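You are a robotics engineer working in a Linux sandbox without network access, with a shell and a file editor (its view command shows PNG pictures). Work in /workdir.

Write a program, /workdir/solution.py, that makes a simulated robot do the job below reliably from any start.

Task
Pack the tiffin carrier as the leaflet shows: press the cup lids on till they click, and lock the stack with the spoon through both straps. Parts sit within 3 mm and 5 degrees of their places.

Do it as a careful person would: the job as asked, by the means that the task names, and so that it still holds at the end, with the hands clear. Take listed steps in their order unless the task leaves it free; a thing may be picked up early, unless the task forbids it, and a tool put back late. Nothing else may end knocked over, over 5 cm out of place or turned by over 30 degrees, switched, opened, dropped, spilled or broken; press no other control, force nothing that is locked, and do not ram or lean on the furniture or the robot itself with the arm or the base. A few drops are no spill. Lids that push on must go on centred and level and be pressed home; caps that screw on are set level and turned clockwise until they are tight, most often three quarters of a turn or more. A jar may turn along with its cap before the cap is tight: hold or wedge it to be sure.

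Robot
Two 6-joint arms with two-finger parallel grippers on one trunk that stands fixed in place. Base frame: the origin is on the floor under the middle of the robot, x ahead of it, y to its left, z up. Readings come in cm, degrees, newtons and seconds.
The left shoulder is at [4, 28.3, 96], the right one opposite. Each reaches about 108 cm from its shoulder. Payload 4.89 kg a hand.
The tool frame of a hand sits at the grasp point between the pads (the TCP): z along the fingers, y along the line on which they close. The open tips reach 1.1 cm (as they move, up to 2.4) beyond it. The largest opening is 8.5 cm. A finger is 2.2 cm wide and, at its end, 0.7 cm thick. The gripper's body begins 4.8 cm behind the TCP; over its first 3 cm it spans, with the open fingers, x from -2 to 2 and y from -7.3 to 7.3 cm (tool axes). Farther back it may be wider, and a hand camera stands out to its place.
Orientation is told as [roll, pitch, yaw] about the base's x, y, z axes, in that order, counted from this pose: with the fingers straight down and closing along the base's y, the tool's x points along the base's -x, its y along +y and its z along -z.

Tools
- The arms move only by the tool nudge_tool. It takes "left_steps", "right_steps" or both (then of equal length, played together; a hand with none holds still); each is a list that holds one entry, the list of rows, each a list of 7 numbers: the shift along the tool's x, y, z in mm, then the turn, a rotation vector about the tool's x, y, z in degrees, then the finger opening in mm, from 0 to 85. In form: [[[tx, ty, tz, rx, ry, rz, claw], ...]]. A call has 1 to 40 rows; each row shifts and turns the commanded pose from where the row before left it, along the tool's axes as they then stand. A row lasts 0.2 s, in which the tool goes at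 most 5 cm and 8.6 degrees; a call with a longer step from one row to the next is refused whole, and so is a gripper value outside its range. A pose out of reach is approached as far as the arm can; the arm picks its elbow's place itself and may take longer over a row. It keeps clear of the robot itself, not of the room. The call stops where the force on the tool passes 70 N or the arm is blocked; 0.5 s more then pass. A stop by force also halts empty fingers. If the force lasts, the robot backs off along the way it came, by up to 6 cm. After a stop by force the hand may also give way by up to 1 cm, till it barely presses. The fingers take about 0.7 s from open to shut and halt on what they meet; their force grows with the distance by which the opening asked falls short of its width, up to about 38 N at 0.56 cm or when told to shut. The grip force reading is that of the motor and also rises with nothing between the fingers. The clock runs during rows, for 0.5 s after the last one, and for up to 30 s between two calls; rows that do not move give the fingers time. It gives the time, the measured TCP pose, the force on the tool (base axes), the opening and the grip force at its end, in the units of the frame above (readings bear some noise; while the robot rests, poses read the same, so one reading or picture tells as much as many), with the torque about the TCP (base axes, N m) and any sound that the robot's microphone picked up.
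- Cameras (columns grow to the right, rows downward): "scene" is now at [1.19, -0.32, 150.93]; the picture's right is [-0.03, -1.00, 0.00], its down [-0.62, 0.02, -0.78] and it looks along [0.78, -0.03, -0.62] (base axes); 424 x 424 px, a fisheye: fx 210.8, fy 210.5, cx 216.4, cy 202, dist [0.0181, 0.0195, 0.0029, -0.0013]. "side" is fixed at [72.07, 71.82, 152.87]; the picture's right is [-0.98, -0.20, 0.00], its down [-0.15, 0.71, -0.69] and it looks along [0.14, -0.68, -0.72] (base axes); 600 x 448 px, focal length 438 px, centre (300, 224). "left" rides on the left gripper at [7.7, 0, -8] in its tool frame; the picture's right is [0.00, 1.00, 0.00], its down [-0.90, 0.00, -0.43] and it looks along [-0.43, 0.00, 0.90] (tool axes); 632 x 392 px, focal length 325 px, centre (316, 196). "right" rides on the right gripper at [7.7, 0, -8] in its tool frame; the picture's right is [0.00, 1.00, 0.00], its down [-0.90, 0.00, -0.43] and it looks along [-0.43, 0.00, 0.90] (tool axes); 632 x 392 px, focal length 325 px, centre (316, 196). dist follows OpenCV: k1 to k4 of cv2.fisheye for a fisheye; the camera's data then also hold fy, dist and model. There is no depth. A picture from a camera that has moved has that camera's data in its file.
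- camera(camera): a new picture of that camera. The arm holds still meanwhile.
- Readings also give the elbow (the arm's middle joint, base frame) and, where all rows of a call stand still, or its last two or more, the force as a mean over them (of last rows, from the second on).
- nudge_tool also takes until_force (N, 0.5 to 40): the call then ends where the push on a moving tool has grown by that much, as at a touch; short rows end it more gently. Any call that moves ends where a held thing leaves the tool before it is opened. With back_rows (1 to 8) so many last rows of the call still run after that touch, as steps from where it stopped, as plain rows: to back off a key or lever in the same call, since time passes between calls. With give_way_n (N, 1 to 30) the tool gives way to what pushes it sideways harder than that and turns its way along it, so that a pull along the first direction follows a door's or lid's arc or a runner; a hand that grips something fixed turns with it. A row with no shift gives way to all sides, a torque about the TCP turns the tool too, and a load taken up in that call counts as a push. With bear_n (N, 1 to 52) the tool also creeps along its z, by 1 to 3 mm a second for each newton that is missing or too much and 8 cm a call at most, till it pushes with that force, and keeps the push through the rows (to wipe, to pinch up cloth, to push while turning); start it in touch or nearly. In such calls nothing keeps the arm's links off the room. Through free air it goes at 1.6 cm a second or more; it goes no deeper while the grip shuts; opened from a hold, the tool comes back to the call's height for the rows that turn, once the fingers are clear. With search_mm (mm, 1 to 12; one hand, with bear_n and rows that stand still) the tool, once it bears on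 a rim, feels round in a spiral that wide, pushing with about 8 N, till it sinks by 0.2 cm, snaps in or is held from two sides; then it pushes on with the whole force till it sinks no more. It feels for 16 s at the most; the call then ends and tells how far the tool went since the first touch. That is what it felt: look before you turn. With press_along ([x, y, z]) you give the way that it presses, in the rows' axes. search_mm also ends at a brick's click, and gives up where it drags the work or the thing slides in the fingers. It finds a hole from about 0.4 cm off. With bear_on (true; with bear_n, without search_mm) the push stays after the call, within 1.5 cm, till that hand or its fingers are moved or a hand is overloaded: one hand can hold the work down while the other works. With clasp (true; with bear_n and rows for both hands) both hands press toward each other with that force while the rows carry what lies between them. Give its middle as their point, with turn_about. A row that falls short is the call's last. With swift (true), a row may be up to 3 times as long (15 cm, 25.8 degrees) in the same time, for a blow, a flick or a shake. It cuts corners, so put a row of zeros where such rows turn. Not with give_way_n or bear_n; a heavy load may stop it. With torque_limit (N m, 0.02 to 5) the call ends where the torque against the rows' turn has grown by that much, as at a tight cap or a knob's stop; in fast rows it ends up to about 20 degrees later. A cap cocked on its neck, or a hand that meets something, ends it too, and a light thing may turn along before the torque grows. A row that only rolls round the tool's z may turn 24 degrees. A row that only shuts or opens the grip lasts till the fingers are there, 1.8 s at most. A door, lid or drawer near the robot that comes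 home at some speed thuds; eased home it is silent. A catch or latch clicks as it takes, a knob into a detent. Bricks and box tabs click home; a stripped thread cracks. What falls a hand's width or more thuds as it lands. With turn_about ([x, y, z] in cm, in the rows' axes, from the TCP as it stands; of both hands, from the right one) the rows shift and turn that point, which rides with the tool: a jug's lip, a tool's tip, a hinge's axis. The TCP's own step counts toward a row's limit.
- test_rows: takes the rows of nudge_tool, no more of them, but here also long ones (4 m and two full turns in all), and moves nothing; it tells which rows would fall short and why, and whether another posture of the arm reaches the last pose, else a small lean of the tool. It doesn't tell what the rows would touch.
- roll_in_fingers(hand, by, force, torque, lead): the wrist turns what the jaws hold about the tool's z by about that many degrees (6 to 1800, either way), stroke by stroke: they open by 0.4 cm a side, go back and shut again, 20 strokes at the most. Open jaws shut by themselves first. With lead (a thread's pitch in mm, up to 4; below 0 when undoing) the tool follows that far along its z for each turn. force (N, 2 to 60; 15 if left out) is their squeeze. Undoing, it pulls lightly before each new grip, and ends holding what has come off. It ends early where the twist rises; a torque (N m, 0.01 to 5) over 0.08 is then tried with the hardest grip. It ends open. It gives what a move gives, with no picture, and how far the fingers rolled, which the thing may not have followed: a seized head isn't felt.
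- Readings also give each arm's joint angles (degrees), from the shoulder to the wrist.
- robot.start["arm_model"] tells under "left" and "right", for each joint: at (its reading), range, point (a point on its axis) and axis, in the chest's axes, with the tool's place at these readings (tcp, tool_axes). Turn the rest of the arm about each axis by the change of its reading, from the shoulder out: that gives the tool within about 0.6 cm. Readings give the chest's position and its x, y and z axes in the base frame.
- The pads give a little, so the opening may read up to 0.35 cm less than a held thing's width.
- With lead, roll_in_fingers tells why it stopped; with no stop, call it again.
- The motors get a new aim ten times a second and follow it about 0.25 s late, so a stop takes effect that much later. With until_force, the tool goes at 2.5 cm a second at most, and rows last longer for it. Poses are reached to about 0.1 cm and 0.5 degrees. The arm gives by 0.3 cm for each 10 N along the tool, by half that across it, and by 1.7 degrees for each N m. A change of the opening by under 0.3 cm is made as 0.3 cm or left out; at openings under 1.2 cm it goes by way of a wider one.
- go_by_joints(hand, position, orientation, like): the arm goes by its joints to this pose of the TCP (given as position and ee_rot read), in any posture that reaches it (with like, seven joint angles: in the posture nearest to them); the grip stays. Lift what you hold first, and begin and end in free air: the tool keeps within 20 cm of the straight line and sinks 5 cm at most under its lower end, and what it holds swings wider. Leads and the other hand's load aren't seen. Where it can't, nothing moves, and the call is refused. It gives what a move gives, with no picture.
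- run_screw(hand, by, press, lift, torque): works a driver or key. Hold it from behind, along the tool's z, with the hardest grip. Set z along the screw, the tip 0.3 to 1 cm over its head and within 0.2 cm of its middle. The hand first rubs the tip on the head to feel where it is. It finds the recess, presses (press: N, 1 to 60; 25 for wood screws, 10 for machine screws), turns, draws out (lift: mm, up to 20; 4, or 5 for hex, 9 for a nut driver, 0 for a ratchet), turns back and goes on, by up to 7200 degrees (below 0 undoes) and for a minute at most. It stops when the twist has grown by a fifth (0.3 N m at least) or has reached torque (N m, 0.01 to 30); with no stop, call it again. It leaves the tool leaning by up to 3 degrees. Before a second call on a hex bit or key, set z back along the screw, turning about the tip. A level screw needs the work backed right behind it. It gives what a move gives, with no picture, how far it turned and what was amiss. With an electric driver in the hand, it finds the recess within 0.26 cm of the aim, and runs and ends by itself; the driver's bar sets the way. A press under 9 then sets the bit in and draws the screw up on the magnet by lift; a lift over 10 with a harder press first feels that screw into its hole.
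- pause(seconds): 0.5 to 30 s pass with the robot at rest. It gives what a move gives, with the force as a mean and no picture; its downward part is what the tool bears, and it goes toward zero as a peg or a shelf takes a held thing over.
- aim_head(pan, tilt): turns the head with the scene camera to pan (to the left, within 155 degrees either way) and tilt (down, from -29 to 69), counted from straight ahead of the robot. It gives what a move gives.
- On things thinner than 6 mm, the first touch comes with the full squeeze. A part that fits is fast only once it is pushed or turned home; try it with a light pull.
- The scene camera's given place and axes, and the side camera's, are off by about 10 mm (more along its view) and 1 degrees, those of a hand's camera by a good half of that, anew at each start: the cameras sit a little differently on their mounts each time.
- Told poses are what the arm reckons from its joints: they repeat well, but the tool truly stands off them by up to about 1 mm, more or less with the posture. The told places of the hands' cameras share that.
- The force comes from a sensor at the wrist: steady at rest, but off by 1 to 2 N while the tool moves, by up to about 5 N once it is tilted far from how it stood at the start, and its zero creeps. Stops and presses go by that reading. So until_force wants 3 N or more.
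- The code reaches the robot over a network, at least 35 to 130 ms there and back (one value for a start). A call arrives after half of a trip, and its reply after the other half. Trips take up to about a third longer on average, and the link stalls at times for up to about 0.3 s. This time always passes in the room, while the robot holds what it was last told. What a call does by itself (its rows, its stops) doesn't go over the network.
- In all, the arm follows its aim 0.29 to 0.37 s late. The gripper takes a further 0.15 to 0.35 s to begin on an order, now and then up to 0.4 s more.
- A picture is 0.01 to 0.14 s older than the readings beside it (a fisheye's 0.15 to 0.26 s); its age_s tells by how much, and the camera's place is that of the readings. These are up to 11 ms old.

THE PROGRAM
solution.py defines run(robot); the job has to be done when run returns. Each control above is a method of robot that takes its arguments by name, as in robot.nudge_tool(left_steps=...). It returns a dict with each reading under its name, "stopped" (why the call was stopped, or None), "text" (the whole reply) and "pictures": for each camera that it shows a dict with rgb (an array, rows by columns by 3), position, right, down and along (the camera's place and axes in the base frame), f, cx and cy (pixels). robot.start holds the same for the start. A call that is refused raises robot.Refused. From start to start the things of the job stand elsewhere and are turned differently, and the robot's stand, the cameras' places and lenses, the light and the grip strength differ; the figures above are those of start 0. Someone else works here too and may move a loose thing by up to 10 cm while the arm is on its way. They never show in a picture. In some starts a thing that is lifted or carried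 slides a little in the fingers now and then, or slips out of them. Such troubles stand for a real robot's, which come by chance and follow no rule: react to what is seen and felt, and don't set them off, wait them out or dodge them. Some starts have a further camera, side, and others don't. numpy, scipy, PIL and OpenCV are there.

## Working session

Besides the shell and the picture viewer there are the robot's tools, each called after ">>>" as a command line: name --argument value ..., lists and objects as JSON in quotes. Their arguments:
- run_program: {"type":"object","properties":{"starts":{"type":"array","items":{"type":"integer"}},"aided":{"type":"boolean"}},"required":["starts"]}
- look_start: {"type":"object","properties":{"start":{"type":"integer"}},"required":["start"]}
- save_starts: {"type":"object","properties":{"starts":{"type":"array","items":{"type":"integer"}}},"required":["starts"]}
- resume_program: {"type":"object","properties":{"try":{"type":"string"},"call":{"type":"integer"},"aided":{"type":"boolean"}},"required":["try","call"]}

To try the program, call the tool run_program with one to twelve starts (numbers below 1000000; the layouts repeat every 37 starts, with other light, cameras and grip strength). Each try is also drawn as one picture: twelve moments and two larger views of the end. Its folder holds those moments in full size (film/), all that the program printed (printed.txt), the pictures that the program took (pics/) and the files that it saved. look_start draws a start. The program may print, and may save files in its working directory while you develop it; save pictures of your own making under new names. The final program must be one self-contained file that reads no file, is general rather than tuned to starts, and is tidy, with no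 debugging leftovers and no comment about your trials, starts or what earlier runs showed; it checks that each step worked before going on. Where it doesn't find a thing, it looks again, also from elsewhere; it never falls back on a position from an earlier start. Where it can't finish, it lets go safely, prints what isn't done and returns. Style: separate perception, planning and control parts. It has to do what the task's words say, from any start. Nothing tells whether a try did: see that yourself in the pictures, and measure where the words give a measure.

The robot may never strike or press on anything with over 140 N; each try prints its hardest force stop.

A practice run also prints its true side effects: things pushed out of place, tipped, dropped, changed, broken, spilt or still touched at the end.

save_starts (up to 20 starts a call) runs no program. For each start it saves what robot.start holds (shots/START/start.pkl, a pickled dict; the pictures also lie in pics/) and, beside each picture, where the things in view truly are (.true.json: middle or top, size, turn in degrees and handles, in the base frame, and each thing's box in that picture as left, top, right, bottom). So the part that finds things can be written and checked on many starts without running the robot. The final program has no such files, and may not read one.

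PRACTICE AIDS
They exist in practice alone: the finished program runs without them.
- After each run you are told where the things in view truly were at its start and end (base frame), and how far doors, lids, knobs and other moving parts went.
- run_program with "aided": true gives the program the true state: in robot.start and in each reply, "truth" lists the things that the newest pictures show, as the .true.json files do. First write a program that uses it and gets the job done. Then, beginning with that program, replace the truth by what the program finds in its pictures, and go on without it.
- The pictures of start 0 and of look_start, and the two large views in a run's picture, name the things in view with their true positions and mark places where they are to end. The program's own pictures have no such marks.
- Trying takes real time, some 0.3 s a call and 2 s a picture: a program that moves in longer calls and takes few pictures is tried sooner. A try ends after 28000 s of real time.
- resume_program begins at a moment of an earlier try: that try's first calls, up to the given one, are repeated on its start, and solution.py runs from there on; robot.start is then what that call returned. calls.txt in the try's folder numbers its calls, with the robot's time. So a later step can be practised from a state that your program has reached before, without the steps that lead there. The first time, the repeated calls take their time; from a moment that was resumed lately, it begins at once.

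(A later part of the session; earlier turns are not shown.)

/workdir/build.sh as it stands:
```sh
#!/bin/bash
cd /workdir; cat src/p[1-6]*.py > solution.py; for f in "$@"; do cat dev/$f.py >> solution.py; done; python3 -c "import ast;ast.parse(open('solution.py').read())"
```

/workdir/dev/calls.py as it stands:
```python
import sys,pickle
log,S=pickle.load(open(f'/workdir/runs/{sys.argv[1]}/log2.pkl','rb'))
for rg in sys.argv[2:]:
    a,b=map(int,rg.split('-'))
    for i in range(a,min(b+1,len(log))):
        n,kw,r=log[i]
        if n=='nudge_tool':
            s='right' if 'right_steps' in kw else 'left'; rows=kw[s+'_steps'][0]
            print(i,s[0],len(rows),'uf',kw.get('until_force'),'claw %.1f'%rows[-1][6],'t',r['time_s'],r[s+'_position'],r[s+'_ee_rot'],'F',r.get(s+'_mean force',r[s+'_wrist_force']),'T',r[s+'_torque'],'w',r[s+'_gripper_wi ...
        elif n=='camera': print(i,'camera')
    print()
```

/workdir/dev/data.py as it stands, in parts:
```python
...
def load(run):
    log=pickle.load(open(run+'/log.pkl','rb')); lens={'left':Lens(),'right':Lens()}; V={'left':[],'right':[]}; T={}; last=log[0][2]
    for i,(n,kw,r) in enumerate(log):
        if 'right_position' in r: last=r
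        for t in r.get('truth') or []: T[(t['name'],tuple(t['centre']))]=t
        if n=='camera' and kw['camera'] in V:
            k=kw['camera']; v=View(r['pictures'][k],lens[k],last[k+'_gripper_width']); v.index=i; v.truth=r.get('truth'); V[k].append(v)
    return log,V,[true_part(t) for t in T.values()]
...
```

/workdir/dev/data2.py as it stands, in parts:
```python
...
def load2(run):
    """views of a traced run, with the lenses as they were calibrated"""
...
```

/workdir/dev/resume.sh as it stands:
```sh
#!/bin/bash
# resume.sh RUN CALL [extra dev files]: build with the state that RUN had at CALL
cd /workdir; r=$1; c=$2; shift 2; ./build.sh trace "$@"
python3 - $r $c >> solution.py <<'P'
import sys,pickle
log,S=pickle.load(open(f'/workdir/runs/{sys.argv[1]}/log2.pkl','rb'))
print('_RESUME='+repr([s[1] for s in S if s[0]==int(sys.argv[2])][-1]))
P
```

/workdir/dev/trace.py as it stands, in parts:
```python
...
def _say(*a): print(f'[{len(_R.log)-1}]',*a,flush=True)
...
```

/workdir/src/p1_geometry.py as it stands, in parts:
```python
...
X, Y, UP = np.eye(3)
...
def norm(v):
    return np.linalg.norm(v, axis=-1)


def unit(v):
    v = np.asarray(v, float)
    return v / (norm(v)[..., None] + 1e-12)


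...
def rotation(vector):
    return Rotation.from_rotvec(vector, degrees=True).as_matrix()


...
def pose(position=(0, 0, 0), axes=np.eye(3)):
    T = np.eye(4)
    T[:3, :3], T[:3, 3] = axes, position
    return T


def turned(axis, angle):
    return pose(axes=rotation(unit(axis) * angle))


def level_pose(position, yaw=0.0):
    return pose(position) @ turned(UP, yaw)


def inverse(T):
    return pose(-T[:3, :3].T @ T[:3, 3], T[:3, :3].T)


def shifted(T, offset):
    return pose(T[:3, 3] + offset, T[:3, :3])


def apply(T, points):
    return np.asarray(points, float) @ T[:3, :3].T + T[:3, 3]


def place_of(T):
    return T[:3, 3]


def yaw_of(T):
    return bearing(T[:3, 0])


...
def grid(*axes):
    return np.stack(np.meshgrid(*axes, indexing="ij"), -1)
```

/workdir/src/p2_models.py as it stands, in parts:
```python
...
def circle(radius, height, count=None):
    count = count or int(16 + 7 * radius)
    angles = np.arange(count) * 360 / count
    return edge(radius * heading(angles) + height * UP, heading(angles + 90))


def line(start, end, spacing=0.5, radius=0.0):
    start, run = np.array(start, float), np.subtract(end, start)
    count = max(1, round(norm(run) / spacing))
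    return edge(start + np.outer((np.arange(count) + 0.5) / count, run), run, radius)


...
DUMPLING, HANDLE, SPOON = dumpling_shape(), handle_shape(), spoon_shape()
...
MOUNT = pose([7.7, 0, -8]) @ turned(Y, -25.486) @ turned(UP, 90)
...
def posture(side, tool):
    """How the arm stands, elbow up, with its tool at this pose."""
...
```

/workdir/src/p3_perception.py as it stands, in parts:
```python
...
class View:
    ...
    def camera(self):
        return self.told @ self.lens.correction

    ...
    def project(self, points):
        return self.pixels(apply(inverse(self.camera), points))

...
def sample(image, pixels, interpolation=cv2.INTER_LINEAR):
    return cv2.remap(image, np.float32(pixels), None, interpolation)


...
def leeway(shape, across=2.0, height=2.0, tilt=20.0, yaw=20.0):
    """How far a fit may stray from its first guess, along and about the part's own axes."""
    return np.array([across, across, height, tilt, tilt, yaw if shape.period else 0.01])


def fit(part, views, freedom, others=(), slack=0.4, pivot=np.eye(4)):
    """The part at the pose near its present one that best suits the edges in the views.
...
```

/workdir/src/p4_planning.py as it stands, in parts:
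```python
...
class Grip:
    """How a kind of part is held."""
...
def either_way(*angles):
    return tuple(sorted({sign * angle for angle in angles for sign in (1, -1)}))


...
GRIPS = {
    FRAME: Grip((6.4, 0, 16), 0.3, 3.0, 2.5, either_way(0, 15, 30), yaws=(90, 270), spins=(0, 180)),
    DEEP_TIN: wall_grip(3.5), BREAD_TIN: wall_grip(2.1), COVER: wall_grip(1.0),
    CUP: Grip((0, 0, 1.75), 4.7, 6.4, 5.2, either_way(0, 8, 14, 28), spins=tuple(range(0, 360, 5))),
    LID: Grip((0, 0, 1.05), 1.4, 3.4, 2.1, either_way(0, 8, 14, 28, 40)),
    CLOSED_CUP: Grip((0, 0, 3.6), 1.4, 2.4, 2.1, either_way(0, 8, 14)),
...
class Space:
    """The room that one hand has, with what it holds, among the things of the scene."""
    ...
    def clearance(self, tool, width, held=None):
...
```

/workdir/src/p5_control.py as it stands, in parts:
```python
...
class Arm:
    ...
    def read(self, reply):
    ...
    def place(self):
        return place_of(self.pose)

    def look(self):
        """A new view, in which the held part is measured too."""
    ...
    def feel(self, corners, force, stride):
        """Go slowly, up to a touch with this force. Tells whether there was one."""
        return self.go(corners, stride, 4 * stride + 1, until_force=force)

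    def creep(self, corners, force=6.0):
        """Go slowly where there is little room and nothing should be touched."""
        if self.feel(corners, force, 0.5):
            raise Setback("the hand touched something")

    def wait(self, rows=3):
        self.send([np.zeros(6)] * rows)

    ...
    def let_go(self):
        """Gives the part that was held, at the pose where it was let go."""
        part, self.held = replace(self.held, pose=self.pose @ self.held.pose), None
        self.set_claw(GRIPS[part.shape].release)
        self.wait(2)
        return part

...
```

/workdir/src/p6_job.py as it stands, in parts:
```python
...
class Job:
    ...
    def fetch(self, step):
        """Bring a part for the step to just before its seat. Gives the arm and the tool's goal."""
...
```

View /workdir/runs/023_start6/film.png

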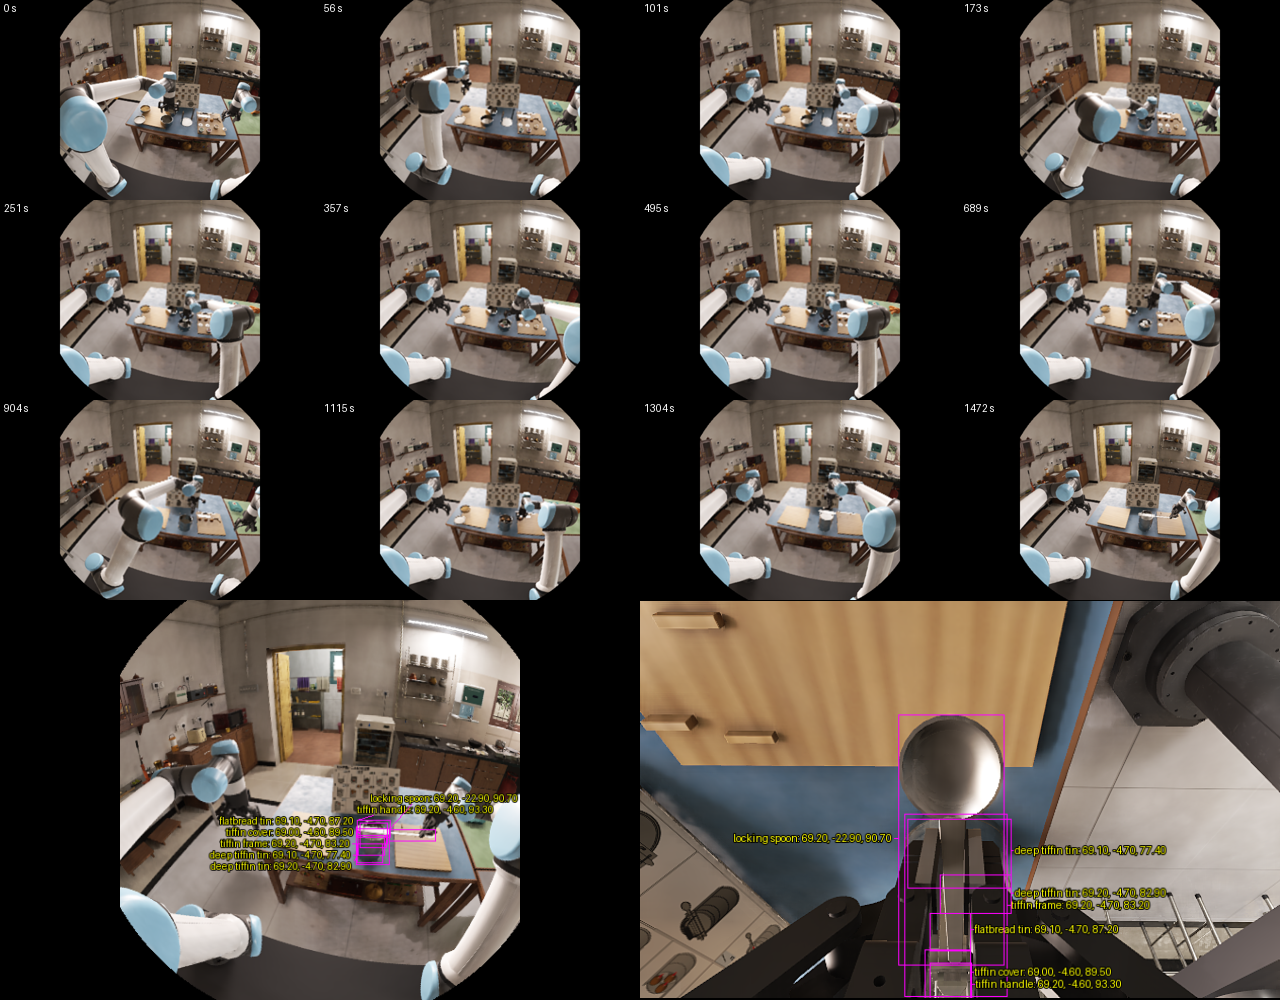

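```bash
cd /workdir; ls runs/023_start6/pics/*.png | wc -l; python3 dev/calls.py 023_start6 67-81 | cut -c1-250; python3 - <<'E'
import glob,cv2,numpy as np
f=sorted(glob.glob('/workdir/runs/023_start6/pics/*_right.png'))
print([x.split('/')[-1] for x in f[:8]], len(f))
ims=[cv2.imread(x) for x in ['/workdir/runs/023_start6/pics/%s_right.png'%n for n in ('706','712','715','724')]]
cv2.imwrite('/workdir/pics/m1.png',np.vstack([np.hstack(ims[:2]),np.hstack(ims[2:])]))
E
```

```text
34
67 r 10 uf 6.0 claw 20.0 t 1451.0 [92.49, -34.38, 78.69] [1.3, -22.4, 90.1] F [0.18, 2.28, 1.22] T [0.14, 0.03, 0.09] w 1.99 gf 0.1  
68 r 1 uf None claw 0.0 t 1452.3 [92.59, -34.45, 78.72] [1.3, -22.5, 90.2] F [0.86, 2.64, 1.14] T [0.04, -0.03, 0.04] w 1.01 gf 31.4  
69 r 2 uf None claw 0.0 t 1453.4 [92.58, -34.45, 78.72] [1.3, -22.5, 90.2] F [1.35, 2.5, 1.39] T [0.06, -0.07, 0.02] w 1.01 gf 31.6  
70 r 9 uf 9.0 claw 0.0 t 1455.9 [92.49, -34.49, 81.97] [1.3, -21.9, 90.2] F [0.27, 0.29, -2.21] T [0.11, 0.08, 0.04] w 1.01 gf 32.0  
71 r 11 uf None claw 0.0 t 1458.8 [69.41, -31.04, 92.91] [0.3, -21.9, 90.6] F [-0.33, 0.44, -1.9] T [0.09, 0.03, 0.03] w 1.01 gf 31.3  
72 camera
73 r 3 uf 6.0 claw 0.0 t 1460.2 [69.51, -31.01, 92.89] [0.1, -21.4, 90.1] F [0.11, 0.38, -1.74] T [0.02, 0.0, 0.0] w 1.01 gf 31.5  
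74 r 8 uf 6.0 claw 0.0 t 1462.5 [69.45, -28.51, 92.79] [0.5, -20.8, 90.0] F [0.37, 0.07, -1.7] T [0.09, 0.04, 0.03] w 1.01 gf 32.1  
75 camera
76 r 4 uf None claw 0.0 t 1464.1 [69.45, -28.51, 92.79] [0.5, -20.8, 90.0] F [0.3, 0.0, -1.66] T [0.1, 0.02, 0.02] w 1.01 gf 32.2  
77 r 12 uf 3.0 claw 0.0 t 1467.3 [69.33, -27.55, 92.92] [0.4, -20.3, 90.5] F [0.37, -0.78, -1.81] T [0.16, 0.04, 0.02] w 1.01 gf 31.2  
78 r 4 uf None claw 0.0 t 1468.8 [69.33, -27.55, 92.92] [0.4, -20.3, 90.5] F [0.29, -0.62, -1.94] T [0.17, 0.08, 0.03] w 1.01 gf 31.7  
79 camera
80 r 8 uf 3.0 claw 0.0 t 1470.3 [69.31, -27.5, 92.92] [0.5, -20.2, 90.4] F [0.5, 0.0, -1.7] T [0.09, 0.05, 0.02] w 1.01 gf 32.0 in row 4 (right hand): the force on the tool changed by as muc 
81 r 4 uf None claw 0.0 t 1471.8 [69.31, -27.51, 92.92] [0.5, -20.2, 90.4] F [0.61, -0.07, -2.01] T [0.08, 0.06, 0.04] w 1.01 gf 31.9  

['647_right.png', '649_right.png', '651_right.png', '656_right.png', '658_right.png', '660_right.png', '662_right.png', '664_right.png'] 34
```

View /workdir/pics/m1.png

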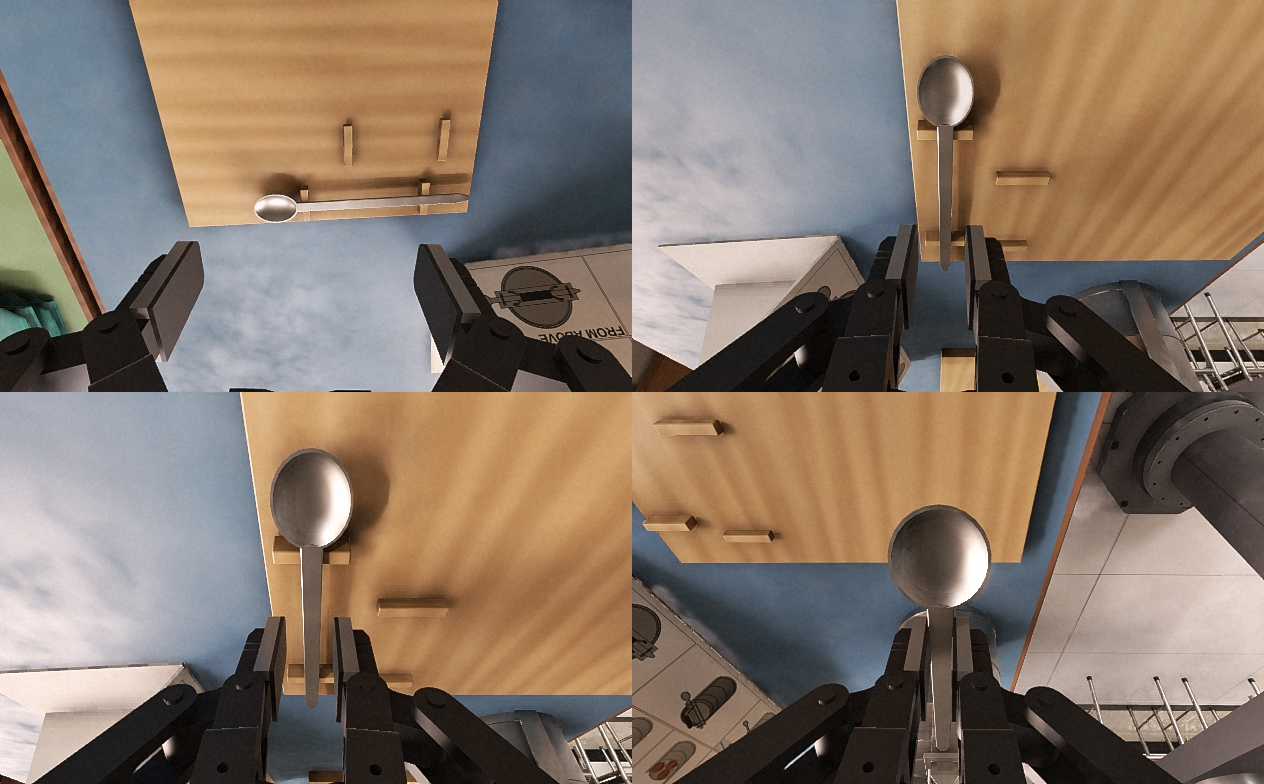

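```bash
cd /workdir; cat > dev/e7.py <<'E'

GRIPS[SPOON] = Grip((8.45, 0, -0.7), 3.2, 4.8, 4.4, (-26,), sways=either_way(0, 5, 10, 15, 20), yaws=(180,), spins=(0,))
THREADED = 0.0
BEFORE_PLATE = 16.8
_follow = Job.follow
def _f(self, part, views, freedom, slack=0.5):
    if part.shape is SPOON:
        part.pose = level_pose([*part.place[:2], 76.8], yaw_of(part.pose)); freedom = leeway(SPOON, height=0.01, tilt=0.01)
    return _follow(self, part, views, freedom, slack)
Job.follow = _f
def _lock(self, step):
    arm, goal = self.fetch(step)
    sc = self.scene
    def show(tag):
        tip = apply(inverse(sc.stack.pose) @ arm.pose @ arm.held.pose, [[-10.75, 0, 0], [8.6, 0, 0]])
        r = _R.log[-1][2]
        Tq = np.array(r.get(arm.side + '_torque', [0, 0, 0]))
        _say(tag, 'tip', tip[0], 'grip', tip[1], 'F', arm.force @ sc.stack.pose[:3, :3], 'T', Tq @ sc.stack.pose[:3, :3], 'w', arm.width)
    arm.wait(4); show('base')
    print(_R.log[-1][2]['text'][:900])
    v = arm.look(); _say([ (t['name'], t['centre'], t['size'], t['yaw'], t['tilt']) for t in _R.truth if t['name'] in ('locking spoon', 'tiffin frame', 'tiffin handle')])
    self.robot.camera(camera='scene'); _say([ (t['name'], t['centre'], t['yaw'], t['tilt']) for t in _R.truth if t['name'] in ('locking spoon', 'tiffin frame', 'tiffin handle')])
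    # the other hand looks from the side
    left = self.arms['left']
    left.way_out = []
    target = apply(sc.stack.pose, [6.5, 0, 17.2])
    for d, way in ((13, [-0.75, -0.1, 0.65]), (14, [-0.2, 0.5, 0.85])):
        z = -unit(way); x = unit(np.cross(z, UP)); cam = pose(target - d * z, np.array([x, np.cross(z, x), z]).T)
        for flip in (0, 180):
            tool = cam @ turned(UP, flip) @ inverse(MOUNT)
            p = posture('left', tool); print(flip, p.reach, p.roll, Space(sc, 'left').clearance(tool, 8.5), place_of(tool))
    raise SystemExit
Job.lock = _lock
_run0 = _run
def _run(r):
    try: _run0(r)
    except SystemExit: pass
E
dev/resume.sh 022_start6 590 e7
```

```text
(no output)
```

>>> resume_program --try "022_start6" --call 590 --aided true

```text
start 6: the program ran to its end; ended at 1357 s after 16 calls; force stops 0; side effects: tiffin spoon is still touched; picture: runs/024_start6/film.png
truly, at the start (base frame, cm): tiffin frame middle [75.9, -6.5, 83.2], turned -54.0 degrees; deep tiffin tin middle [69.5, 13.8, 78.6], turned 151.0 degrees; tiffin cover middle [65.5, 41.8, 76.6], turned -159.0 degrees; flatbread tin middle [83.3, 42.0, 77.4], turned -164.0 degrees; relish cup middle [64.9, -21.5, 77.1], turned 91.0 degrees; tiffin divider middle [83.9, -41.1, 77.4], turned 1.0 degrees; fried dumpling middle [79.8, -20.8, 77.4], turned 91.0 degrees; relish cup middle [65.0, -29.3, 77.1], turned 91.0 degrees; deep tiffin tin middle [85.6, 11.8, 78.3], turned -179.0 degrees; fried dumpling middle [79.9, -27.6, 77.4], turned 131.0 degrees; tiffin handle middle [86.5, -26.2, 79.1], turned -89.0 degrees; relish cup middle [70.7, -38.1, 77.1], turned 33.0 degrees; fried dumpling middle [80.0, -34.4, 77.4], turned 171.0 degrees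; locking spoon middle [92.3, -29.6, 76.7], turned -89.0 degrees; relish cup lid middle [72.6, -21.4, 76.7], turned 91.0 degrees; relish cup lid middle [72.7, -29.2, 76.7], turned 91.0 degrees
truly, at the end (base frame, cm): tiffin frame middle [69.2, -4.8, 83.2], turned -90.0 degrees; deep tiffin tin middle [69.1, -4.8, 77.4], turned 99.0 degrees; tiffin cover middle [69.0, -4.7, 89.5], turned 149.0 degrees; flatbread tin middle [69.0, -4.7, 87.2], turned 154.0 degrees; deep tiffin tin middle [69.1, -4.7, 82.9], turned 79.0 degrees; tiffin handle middle [69.1, -4.8, 93.3], turned -90.0 degrees; locking spoon middle [68.9, -23.9, 90.7], turned -91.0 degrees; relish board middle [78.6, -33.3, 75.4], turned -89.0 degrees
```

```bash
cd /workdir; cut -c1-360 runs/024_start6/out.txt; python3 dev/calls.py 024_start6 1-30 | cut -c1-200; python3 - <<'E'
import glob,cv2,numpy as np
f=sorted(glob.glob('/workdir/runs/024_start6/pics/*_right.png'))
ims=[cv2.imread(x) for x in f[-4:]]
c=cv2.resize(ims[-1][294:,237:395],None,fx=4,fy=4,interpolation=cv2.INTER_CUBIC)
ims[2]=ims[3]; ims[3]=c
cv2.imwrite('/workdir/pics/m1.png',np.vstack([np.hstack(ims[:2]),np.hstack(ims[2:])]))
E
```

```text
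[0]   stock
[0] PICK spoon [ 92.36 -29.48  76.74] right slant 26 merit 0.21 t=0 sim=0
[2]    follow 1 True spoon s0.63 tilt 0.0/0 err [-0.01  0.13 -0.  ] yaw -0.1
[4]    follow 2 True spoon s0.67 tilt 0.0/0 err [ 0.01  0.12 -0.  ] yaw -0.1
[10]    held spoon s0.59 tilt 0.6/0 err [0.   0.09 0.09] yaw 0.9 moved [ 0.09  0.01  0.07 -0.02 -0.75  0.11]
[10]    stack 1 stack s0.40 tilt 0.0/0 err [-0.18  0.16  0.05] yaw -0.2
[13]    held spoon s0.57 tilt 0.1/1 err [-0.    0.24  0.  ] yaw 0.8 moved [-0.02  0.02  0.06  0.   -0.1   0.2 ]
[13]    stack 2 stack s0.42 tilt 0.0/0 err [-0.08  0.4   0.05] yaw -0.2
[14] base tip [ 8.52 -0.19 16.82] grip [27.87 -0.17 16.79] F [-0.25  0.07 -1.75] T [0.03 0.06 0.  ] w 3.13
time_s: 1356.4
left_position: [42.02, 40.04, 107.86]
left_ee_rot: [-0.2, -0.2, 0.2]
left_wrist_force: [1.1, 0.4, 0.0]
left_mean force: [1.01, 0.26, 0.06]
left_torque: [-0.02, 0.14, 0.02]
left_gripper_width: 8.53
left_grip_force: 0.0
left_joint angles: [-18.9, -21.6, 0.0, 116.7, 95.2, 89.7, -18.7]
left_elbow: [-8.59, 36.29, 135.5]
right_position: [68.7, -33.2, 92.66]
right_ee_rot: [-5.8, -25.1, 92.6]
right_wrist_force: [0.0, 0.2, -1.5]
right_mean force: [0.07, 0.25, -1.75]
right_torque: [0.06, -0.03, 0.0]
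right_gripper_width: 3.13
right_grip_force: 30.9
right_joint angles: [-14.2, 22.0, 0.0, 99.8, 120.2, 64.3, -105.9]
right_elbow: [21.59, -45.19, 135.37]
right joints allow a turn about the tool's z of: [280.0, -70.0]
chest position: [-0.01, 0.01, 96.0]
chest axes: [[1.0, 0.0, 0.0], [0.0, 1.0, 0.0], [0.0, 0.0, 1.0]]
head pan, tilt: [13.3, 33.4]
[15]    held spoon s0.52 tilt 0.7/1 err [0.   0.27 0.05] yaw 0.7 moved [ 0.    0.02  0.04  0.11 -0.54  0.12]
[15] [('tiffin frame', [69.2, -4.8, 83.2], [13.1, 12.5, 18.5], -90.0, 0), ('tiffin handle', [69.1, -4.8, 93.3], [14.8, 3.4, 5.5], -90.0, 0), ('locking spoon', [68.9, -23.9, 90.7], [21.5, 3.2, 0.8], -91.0, 1)]
[16] [('tiffin frame', [69.2, -4.8, 83.2], -90.0, 0), ('tiffin handle', [69.1, -4.8, 93.3], -90.0, 0), ('locking spoon', [68.9, -23.9, 90.7], -91.0, 1)]
0 62.01600989297974 160.39624569282546 -0.506161685993672 [ 64.98 -11.45  90.15]
180 68.20029036106817 -40.11821829809911 -0.5930706654771729 [ 69.52 -10.84  95.47]
0 52.63169172337998 -145.60054415879907 -1.1887874806870116 [67.31 -6.43 92.25]
180 73.42475528141523 38.173720032791486 2.5 [ 69.52 -11.93  96.  ]
[16] END t=17 cpu=1 sim=1356
1 r 25 uf None claw 48.0 t 1336.0 [92.4, -41.69, 87.43] [-2.3, -26.3, 91.8] F [-0.08, 0.41, -1.44] T [0.04, -0.05, -0.02] w 4.81 gf 0.1  
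2 camera
3 r 15 uf 6.0 claw 48.0 t 1339.7 [92.32, -39.07, 82.12] [-5.4, -25.9, 93.3] F [0.29, 0.47, -1.18] T [0.09, -0.02, 0.0] w 4.81 gf 0.0  
4 camera
5 r 10 uf 6.0 claw 48.0 t 1342.5 [92.28, -39.01, 78.58] [-5.4, -25.9, 93.3] F [0.18, 0.67, -1.15] T [0.05, 0.01, 0.0] w 4.81 gf 0.1  
6 r 1 uf None claw 0.0 t 1344.6 [92.28, -39.01, 78.56] [-5.4, -25.9, 93.3] F [0.05, 0.67, -0.88] T [-0.04, 0.0, 0.0] w 3.13 gf 30.8  
7 r 2 uf None claw 0.0 t 1345.7 [92.28, -39.01, 78.56] [-5.4, -25.9, 93.3] F [0.08, 0.69, -0.93] T [0.03, -0.04, -0.01] w 3.13 gf 30.7  
8 r 9 uf 9.0 claw 0.0 t 1348.2 [92.32, -39.08, 82.04] [-5.4, -25.9, 93.3] F [0.07, 0.33, -1.82] T [0.07, 0.02, 0.0] w 3.13 gf 31.0  
9 r 11 uf None claw 0.0 t 1351.1 [68.8, -35.72, 92.44] [-5.7, -25.7, 92.5] F [-0.42, 0.6, -1.72] T [0.05, -0.03, -0.01] w 3.13 gf 30.7  
10 camera
11 r 3 uf 6.0 claw 0.0 t 1352.5 [68.71, -35.73, 92.7] [-5.8, -25.2, 92.0] F [0.59, 0.51, -1.87] T [-0.02, 0.07, 0.03] w 3.13 gf 31.0  
12 r 8 uf 6.0 claw 0.0 t 1354.8 [68.7, -33.19, 92.66] [-5.8, -25.1, 92.6] F [0.07, 0.32, -1.76] T [0.04, -0.08, -0.02] w 3.13 gf 31.2  
13 camera
14 r 4 uf None claw 0.0 t 1356.4 [68.7, -33.2, 92.66] [-5.8, -25.1, 92.6] F [0.07, 0.25, -1.75] T [0.06, -0.03, 0.0] w 3.13 gf 30.9  
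15 camera
16 camera
```

View /workdir/pics/m1.png

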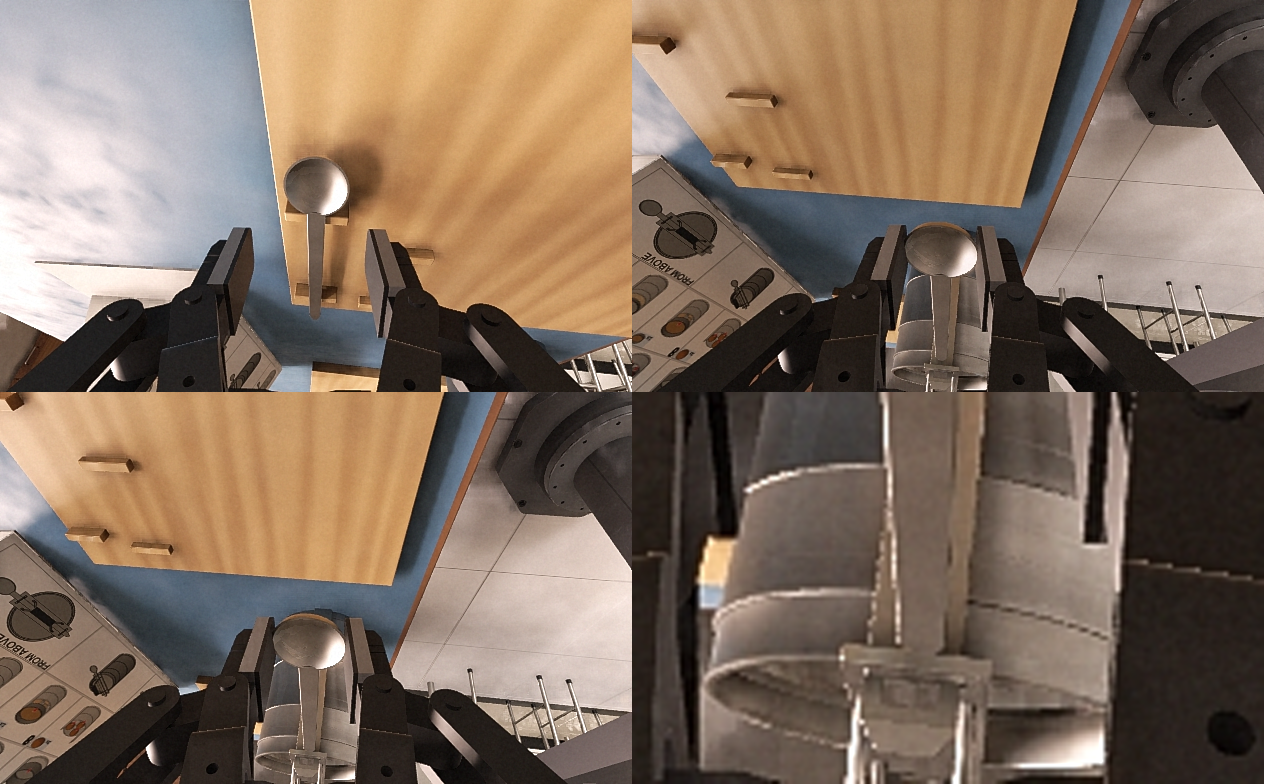

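```bash
cd /workdir; python3 - <<'E'
s=open('dev/e7.py').read()
i=s.index("    print(_R.log[-1][2]['text']"); j=s.index("    raise SystemExit")
s=s[:i]+'''    axis, side = sc.stack.pose[:3, 0], sc.stack.pose[:3, 1]
    goal = shifted(goal, 0.17 * UP)
    def aimed(s, aside, up):
        R = rotation(np.degrees((up * side - aside * UP) / 19.4))
        return pose(place_of(goal) + s * axis, R @ goal[:3, :3])
    def truth():
        v = arm.look(); _say([(t['centre'], t['yaw'], t['tilt']) for t in _R.truth if t['name'] in ('locking spoon', 'tiffin frame', 'tiffin handle')])
    for up in (0.9, 0.6, 0.45, 0.3, -0.6, -0.45, -0.3, -0.15, 0):
        arm.creep([aimed(16.6, 0, up)]); arm.wait(3); show(f'before {up}')
        hit = arm.feel([aimed(14.2, 0, up)], 3.0, 0.07); arm.wait(3); show(f'    hit {hit}')
        if up in (0.9, -0.6, 0): truth()
        if not hit: arm.creep([aimed(16.6, 0, up)])
    if not hit: arm.creep([aimed(14.2, 0, 0)])
    for s in (12, 8, 4, 2.8, 1.5, 0):
        hit = arm.feel([aimed(s, 0, -0.1)], 3.0, 0.07 if s < 3 else 0.4)
        arm.wait(3); show(f's={s} {hit}')
        if s in (8, 0): truth()
        if hit: break
    arm.let_go(); arm.creep([shifted(arm.pose, 5 * UP)]); truth()
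'''+s[j:]
open('dev/e7.py','w').write(s)
E
dev/resume.sh 022_start6 590 e7
```

```text
(no output)
```

>>> resume_program --try "022_start6" --call 590 --aided true

```text
start 6: the program ran to its end; ended at 1448 s after 61 calls; force stops 0; side effects: none; picture: runs/025_start6/film.png
truly, at the start (base frame, cm): tiffin frame middle [75.9, -6.5, 83.2], turned -54.0 degrees; deep tiffin tin middle [69.5, 13.8, 78.6], turned 151.0 degrees; tiffin cover middle [65.5, 41.8, 76.6], turned -159.0 degrees; flatbread tin middle [83.3, 42.0, 77.4], turned -164.0 degrees; relish cup middle [64.9, -21.5, 77.1], turned 91.0 degrees; tiffin divider middle [83.9, -41.1, 77.4], turned 1.0 degrees; fried dumpling middle [79.8, -20.8, 77.4], turned 91.0 degrees; relish cup middle [65.0, -29.3, 77.1], turned 91.0 degrees; deep tiffin tin middle [85.6, 11.8, 78.3], turned -179.0 degrees; fried dumpling middle [79.9, -27.6, 77.4], turned 131.0 degrees; tiffin handle middle [86.5, -26.2, 79.1], turned -89.0 degrees; relish cup middle [70.7, -38.1, 77.1], turned 33.0 degrees; fried dumpling middle [80.0, -34.4, 77.4], turned 171.0 degrees; locking spoon middle [92.3, -29.6, 76.7], turned -89.0 degrees; relish cup lid middle [72.6, -21.4, 76.7], turned 91.0 degrees; relish cup lid middle [72.7, -29.2, 76.7], turned 91.0 degrees
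truly, at the end (base frame, cm): tiffin frame middle [69.2, -4.4, 83.2], turned -89.0 degrees; deep tiffin tin middle [69.1, -4.4, 77.4], turned 99.0 degrees; tiffin cover middle [69.1, -4.4, 89.5], turned 150.0 degrees; flatbread tin middle [69.1, -4.4, 87.2], turned 154.0 degrees; deep tiffin tin middle [69.2, -4.4, 82.9], turned 79.0 degrees; tiffin handle middle [69.2, -4.3, 93.3], turned -89.0 degrees; locking spoon middle [68.8, -22.3, 75.7], turned -94.0 degrees; relish board middle [78.6, -33.3, 75.4], turned -89.0 degrees
```

```bash
cd /workdir; cut -c1-200 runs/025_start6/out.txt
```

```text
[0]   stock
[0] PICK spoon [ 92.36 -29.48  76.74] right slant 26 merit 0.21 t=0 sim=0
[2]    follow 1 True spoon s0.63 tilt 0.0/0 err [-0.01  0.13 -0.  ] yaw -0.1
[4]    follow 2 True spoon s0.67 tilt 0.0/0 err [ 0.01  0.12 -0.  ] yaw -0.1
[10]    held spoon s0.60 tilt 0.9/0 err [-0.04  0.17  0.08] yaw 0.8 moved [ 0.09  0.04  0.07  0.29 -0.78  0.18]
[10]    stack 1 stack s0.40 tilt 0.0/0 err [-0.13  0.34  0.05] yaw -0.2
[13]    held spoon s0.54 tilt 0.2/1 err [0.05 0.12 0.09] yaw 0.5 moved [-0.02  0.02  0.05 -0.03 -0.03  0.29]
[13]    stack 2 stack s0.42 tilt 0.0/0 err [-0.06  0.42  0.05] yaw -0.2
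[14] base tip [ 8.37 -0.01 16.8 ] grip [27.72 -0.08 16.78] F [-0.17  0.18 -1.93] T [0.03 0.08 0.  ] w 3.13
[16] before 0.9 tip [ 8.09  0.05 17.95] grip [27.42 -0.05 17.02] F [-0.42  0.31 -2.23] T [ 0.03  0.07 -0.02] w 3.13
[18]     hit True tip [ 6.82  0.05 18.02] grip [26.15 -0.04 17.09] F [-0.44  0.25 -1.95] T [ 0.01  0.07 -0.01] w 3.13
[19]    held spoon s0.54 tilt 2.7/2 err [0.02 0.24 0.08] yaw 0.5 moved [-0.03  0.    0.04  0.05  0.02 -0.04]
[19] [([69.2, -4.7, 83.2], -89.0, 0), ([69.1, -4.8, 93.3], -89.0, 0), ([69.1, -22.1, 91.3], -91.0, 2)]
[21] before 0.6 tip [ 8.05 -0.07 17.69] grip [27.39 -0.01 17.03] F [-1.2   0.33 -1.88] T [-0.01 -0.01 -0.02] w 3.13
[23]     hit False tip [ 5.69  0.03 17.5 ] grip [25.03  0.   17.01] F [-0.39  1.   -1.93] T [ 0.03  0.02 -0.14] w 3.13
[26] before 0.45 tip [ 8.03 -0.02 17.45] grip [27.38  0.04 17.03] F [-0.95  0.06 -1.93] T [ 0.06 -0.01 -0.04] w 3.13
[28]     hit False tip [ 5.66  0.17 17.38] grip [25.    0.06 16.99] F [-0.47  0.09 -1.54] T [ 0.    0.   -0.01] w 3.13
[31] before 0.3 tip [ 8.07  0.04 17.35] grip [27.42  0.08 17.01] F [-0.5   0.35 -1.71] T [-0.    0.03 -0.02] w 3.13
[33]     hit True tip [ 6.7   0.   17.31] grip [26.05  0.06 16.96] F [-0.45  0.22 -1.65] T [ 0.03  0.03 -0.02] w 3.13
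[35] before -0.6 tip [ 8.13  0.12 16.4 ] grip [27.47 -0.02 17.03] F [-0.63  0.38 -1.59] T [ 0.02 -0.03 -0.03] w 3.13
[37]     hit True tip [ 7.48  0.13 16.33] grip [26.82 -0.01 16.96] F [-0.61  0.18 -1.85] T [ 0.02  0.01 -0.02] w 3.13
[38]    held spoon s0.53 tilt 1.2/2 err [0.02 0.21 0.02] yaw 0.4 moved [ 0.01  0.   -0.    0.1  -0.71 -0.08]
[38] [([69.2, -4.7, 83.2], -89.0, 0), ([69.2, -4.6, 93.3], -89.0, 0), ([69.1, -22.8, 90.7], -91.0, 2)]
[40] before -0.45 tip [ 8.07 -0.16 16.79] grip [27.42 -0.05 17.01] F [-0.81  0.19 -1.76] T [-0.02  0.02  0.  ] w 3.13
[42]     hit True tip [ 7.42 -0.13 16.73] grip [26.77 -0.03 16.95] F [-0.28  0.15 -1.62] T [-0.02 -0.01  0.01] w 3.13
[44] before -0.3 tip [ 8.05 -0.11 16.97] grip [27.4  -0.02 17.06] F [-0.72  0.22 -1.89] T [ 0.01 -0.01 -0.01] w 3.13
[46]     hit True tip [ 7.44 -0.   16.88] grip [26.79 -0.01 16.97] F [-0.3   0.07 -1.54] T [-0.02 -0.03  0.  ] w 3.13
[48] before -0.15 tip [ 8.07 -0.01 17.09] grip [27.42 -0.03 17.05] F [-1.08  0.32 -1.92] T [-0.03 -0.03 -0.01] w 3.13
[50]     hit True tip [ 7.42  0.02 17.03] grip [26.77  0.   16.99] F [-0.17 -0.   -1.76] T [ 0.07  0.02 -0.02] w 3.13
[52] before 0 tip [ 8.05 -0.18 17.2 ] grip [27.4  -0.02 16.98] F [-0.87  0.21 -1.71] T [ 0.   -0.03  0.  ] w 3.13
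[54]     hit True tip [ 7.41 -0.16 17.23] grip [26.76 -0.   17.01] F [-0.24 -0.06 -1.6 ] T [ 0.05  0.1  -0.01] w 3.13
[55]    held spoon s0.51 tilt 1.3/1 err [0.03 0.24 0.17] yaw 0.3 moved [ 0.04 -0.01  0.02 -0.06 -0.7   0.02]
[55] [([69.2, -4.7, 83.2], -90.0, 0), ([69.1, -4.6, 93.3], -90.0, 0), ([69.0, -22.8, 90.9], -90.0, 1)]
[57] s=12 True tip [ 7.41 -0.15 17.38] grip [26.76 -0.   16.96] F [-0.83  0.17 -1.81] T [ 0.03  0.   -0.02] w 3.13
[58]    REPLY  thud
[61] [([69.2, -4.4, 83.2], -89.0, 0), ([69.2, -4.3, 93.3], -89.0, 0), ([68.8, -22.3, 75.7], -94.0, 3)]
[61] END t=86 cpu=1 sim=1448
```

```bash
cd /workdir; cat dev/data.py | head -40; cat > dev/t_sp.py <<'E'
exec(open('/workdir/dev/data2.py').read())
import glob
run='/workdir/runs/'+sys.argv[1]
log,S=pickle.load(open(run+'/log2.pkl','rb'))
files=sorted(glob.glob(run+'/pics/*_right.png')); idx=[i for i,(n,kw,r) in enumerate(log) if n=='camera' and kw['camera']=='right']
files=files[-len(idx):]
ims=[]
for i,f in zip(idx,files):
    r=log[i][2]; t=[t for t in r['truth'] if 'spoon' in t['name']]
    print(i,f[-14:],t and {k:v for k,v in t[0].items() if k not in('name','size')})
    if i>=10:
        im=cv2.imread(f); ims.append(cv2.resize(im[322:392,275:345],None,fx=6,fy=6,interpolation=cv2.INTER_CUBIC))
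while len(ims)%3: ims.append(0*ims[0])
cv2.imwrite('/workdir/pics/m1.png',np.vstack([np.hstack(ims[i:i+3]) for i in range(0,len(ims),3)]))
E
python3 dev/t_sp.py 025_start6 | cut -c1-250
```

```text
import sys,pickle,time,glob,re; sys.path.insert(0,'/workdir')
import numpy as np
for f in ('p1_geometry','p2_models','p3_perception','p4_planning'): exec(compile(open(f'/workdir/src/{f}.py').read(),f,'exec'))
np.set_printoptions(precision=2,suppress=True,linewidth=200)
SH={'tiffin frame':FRAME,'locking spoon':SPOON,'relish cup lid':LID,'tiffin cover':COVER,'tiffin divider':DIVIDER,'fried dumpling':DUMPLING,'deep tiffin tin':DEEP_TIN,'flatbread tin':BREAD_TIN,'relish cup':CUP,'tiffin handle':HANDLE}
def true_part(t):
    s=SH[t['name']]; c=np.array(t['centre'],float); c[2]-=t['size'][2]/2
    if s is SPOON: c[2]+=.5
    if s is DIVIDER: c=c-1.35*heading(t['yaw']+90)
    p=Part(s,level_pose(c,t['yaw'])); p.tilt=t['tilt']; p.centre=np.array(t['centre']); return p
def load(run):
    log=pickle.load(open(run+'/log.pkl','rb')); lens={'left':Lens(),'right':Lens()}; V={'left':[],'right':[]}; T={}; last=log[0][2]
    for i,(n,kw,r) in enumerate(log):
        if 'right_position' in r: last=r
        for t in r.get('truth') or []: T[(t['name'],tuple(t['centre']))]=t
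        if n=='camera' and kw['camera'] in V:
            k=kw['camera']; v=View(r['pictures'][k],lens[k],last[k+'_gripper_width']); v.index=i; v.truth=r.get('truth'); V[k].append(v)
    return log,V,[true_part(t) for t in T.values()]
def draw(view,parts,scale=1,box=None,others=True,gain=None):
    im=view.rgb[:,:,::-1]; 
    x0,y0,x1,y1=box or (0,0,632,392)
    im=cv2.warpAffine(im,np.float32([[scale,0,(-x0+.5)*scale-.5],[0,scale,(-y0+.5)*scale-.5]]),(int((x1-x0)*scale),int((y1-y0)*scale)),flags=cv2.INTER_CUBIC)
    im=np.uint8(np.clip(im/(gain or np.percentile(im,99.5)),0,1)**.8*255).copy()
    for p in parts:
        ch=visible_samples(p,view,[q for q in parts if q is not p] if others else [])
        P=edge_points(moved(p.pose,p.shape.edges[ch]),place_of(view.camera))
        for u,v in (view.project(P)-[x0,y0]+.5)*scale-.5: cv2.circle(im,(int(round(u)),int(round(v))),1 if scale>2 else 0,(0,255,0),-1)
    return im
def crop(view,part,parts=None,size=240):
    uv=view.project(apply(part.pose,part.shape.surface)); c=(uv.max(0)+uv.min(0))/2; h=(uv.max(0)-uv.min(0)).max()*.56
    return cv2.resize(draw(view,[part] if parts is None else parts,size/(2*h),(c[0]-h,c[1]-h,c[0]+h,c[1]+h)),(size,size))
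def d6(T): return np.r_[place_of(T),rotation_vector(T[:3,:3])]
def true_lens(W,P):
    """lens from the true heights of flat parts, without the pads"""
    calibrate_by_pads(W); lens=W[0].lens
    flat=[p for p in P if p.tilt<1 and p.shape in (CUP,LID,DEEP_TIN,BREAD_TIN,COVER,FRAME)]
    flat=[p for p in flat if fit(p,W,leeway(p.shape)).score>.3]
    for it,spread in enumerate([.3,.2,.15,.1,.06,.06,.06]):
        N=np.eye(6)*.1; g=np.zeros(6)
        for p in flat:
2 /650_right.png {'centre': [92.3, -29.6, 76.7], 'yaw': -89.0, 'tilt': 0, 'foot_top_z': [76.3, 77.1]}
4 /652_right.png {'centre': [92.3, -29.6, 76.7], 'yaw': -89.0, 'tilt': 0, 'foot_top_z': [76.3, 77.1]}
10 /658_right.png {'centre': [69.0, -26.4, 90.6], 'yaw': -91.0, 'tilt': 0, 'foot_top_z': [90.2, 91.0]}
13 /661_right.png {'centre': [69.0, -23.6, 90.6], 'yaw': -91.0, 'tilt': 1, 'foot_top_z': [90.1, 91.2]}
19 /667_right.png {'centre': [69.1, -22.1, 91.3], 'yaw': -91.0, 'tilt': 2, 'foot_top_z': [90.6, 92.0]}
38 /687_right.png {'centre': [69.1, -22.8, 90.7], 'yaw': -91.0, 'tilt': 2, 'foot_top_z': [89.9, 91.5]}
55 /704_right.png {'centre': [69.0, -22.8, 90.9], 'yaw': -90.0, 'tilt': 1, 'foot_top_z': [90.4, 91.4]}
61 /710_right.png {'centre': [68.8, -22.3, 75.7], 'yaw': -94.0, 'tilt': 3, 'foot_top_z': [74.8, 76.5]}
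```

View /workdir/pics/m1.png

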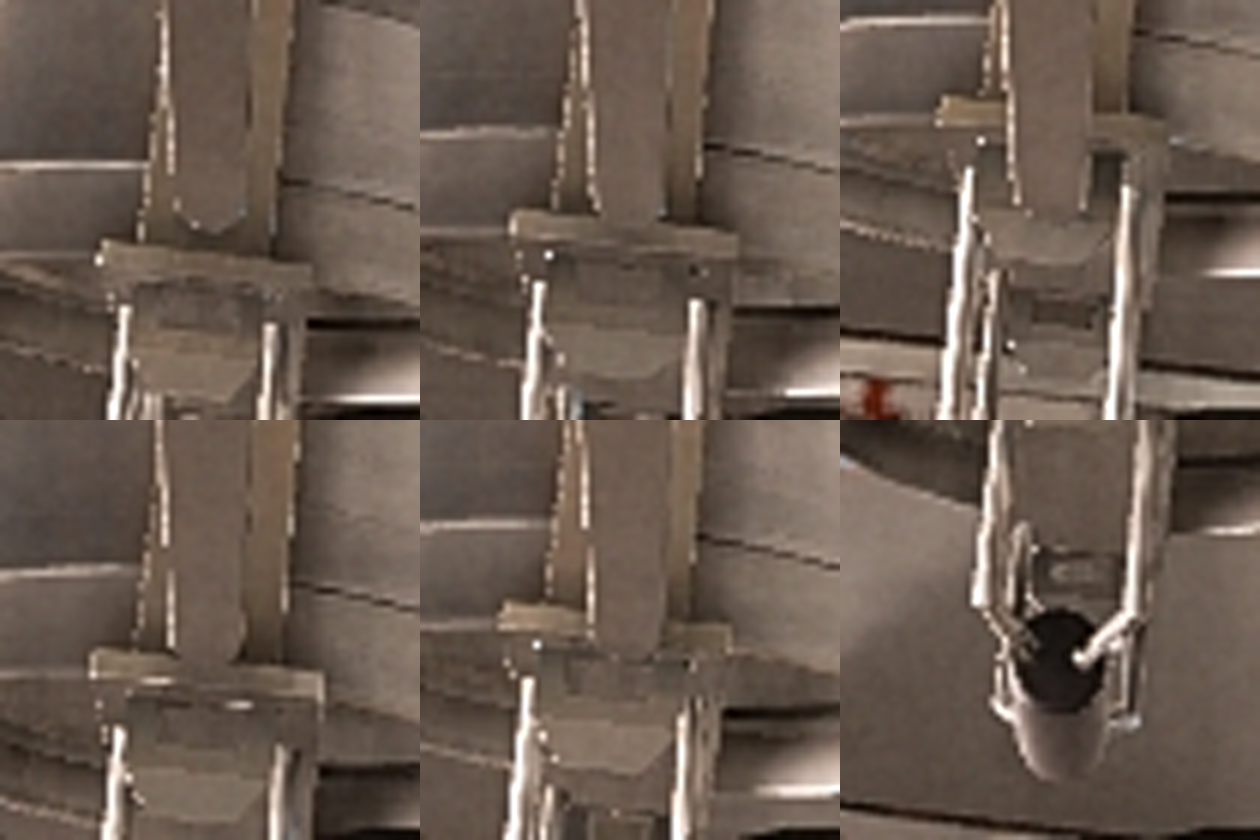

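```bash
cd /workdir; cat > dev/t_sp2.py <<'E'
exec(open('/workdir/dev/data2.py').read())
rows=[]
for run in ('022_start6','022_start3','022_start7'):
    log,S,idx,view=load2('/workdir/runs/'+run)
    best=[]
    for i in idx:
        t=[t for t in log[i][2].get('truth') or [] if 'spoon' in t['name']]
        if not t or log[i][1]['camera']!='right': continue
        p=log[i][2]['pictures']['right']; c=np.array(t[0]['centre']); d=c-np.array(p['position'])
        if unit(d)@np.array(p['along'])>0.8 and unit(d)[2]<-0.75: best.append((norm(d),i))
    best.sort()
    V=[view(i) for _,i in best[:8]]
    sp=[p for p in V[0].truth if p.shape is SPOON][0]
    sp=fit(sp,V,leeway(SPOON,height=.01,tilt=.01)); print(run,[ (round(d),i) for d,i in best[:8]],sp.place-[p for p in V[0].truth if p.shape is SPOON][0].place,sp.score)
    T=level_pose([p for p in V[0].truth if p.shape is SPOON][0].place,yaw_of(sp.pose))
    g=grid(np.arange(-2.2,2.2,.02),np.arange(-11.5,11.5,.02),[0.3])[:,:,0][...,[1,0,2]]
    for v in V[:2]:
        im=sample(v.rgb,v.project(apply(T,g)),cv2.INTER_CUBIC); im=np.uint8(np.clip(im,0,255))[:,:,::-1].copy()
        for x,y in SPOON.edges[:,:2]: cv2.circle(im,(int((x+11.5)/.02),int((y+2.2)/.02)),1,(0,255,0),-1)
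        for x in range(-11,12): cv2.line(im,(int((x+11.5)/.02),0),(int((x+11.5)/.02),8+8*(x%5==0)),(0,0,255),1)
        rows.append(im)
cv2.imwrite('/workdir/pics/m1.png',np.vstack(rows))
E
OMP_NUM_THREADS=1 python3 dev/t_sp2.py
```

```text
022_start6 [(19, 567), (24, 565), (33, 13), (34, 3), (38, 11), (40, 37), (41, 5)] [ 0.07  0.13 -0.  ] 0.7032630448232461
022_start3 [(19, 836), (24, 834), (33, 13), (35, 3), (37, 11), (41, 5), (43, 9)] [-0.03  0.07 -0.  ] 0.8303517349497683
022_start7 [(19, 723), (24, 721), (29, 89), (32, 91), (32, 97), (33, 13), (35, 3), (36, 95)] [ 0.06  0.1  -0.01] 0.7337167501352491
```

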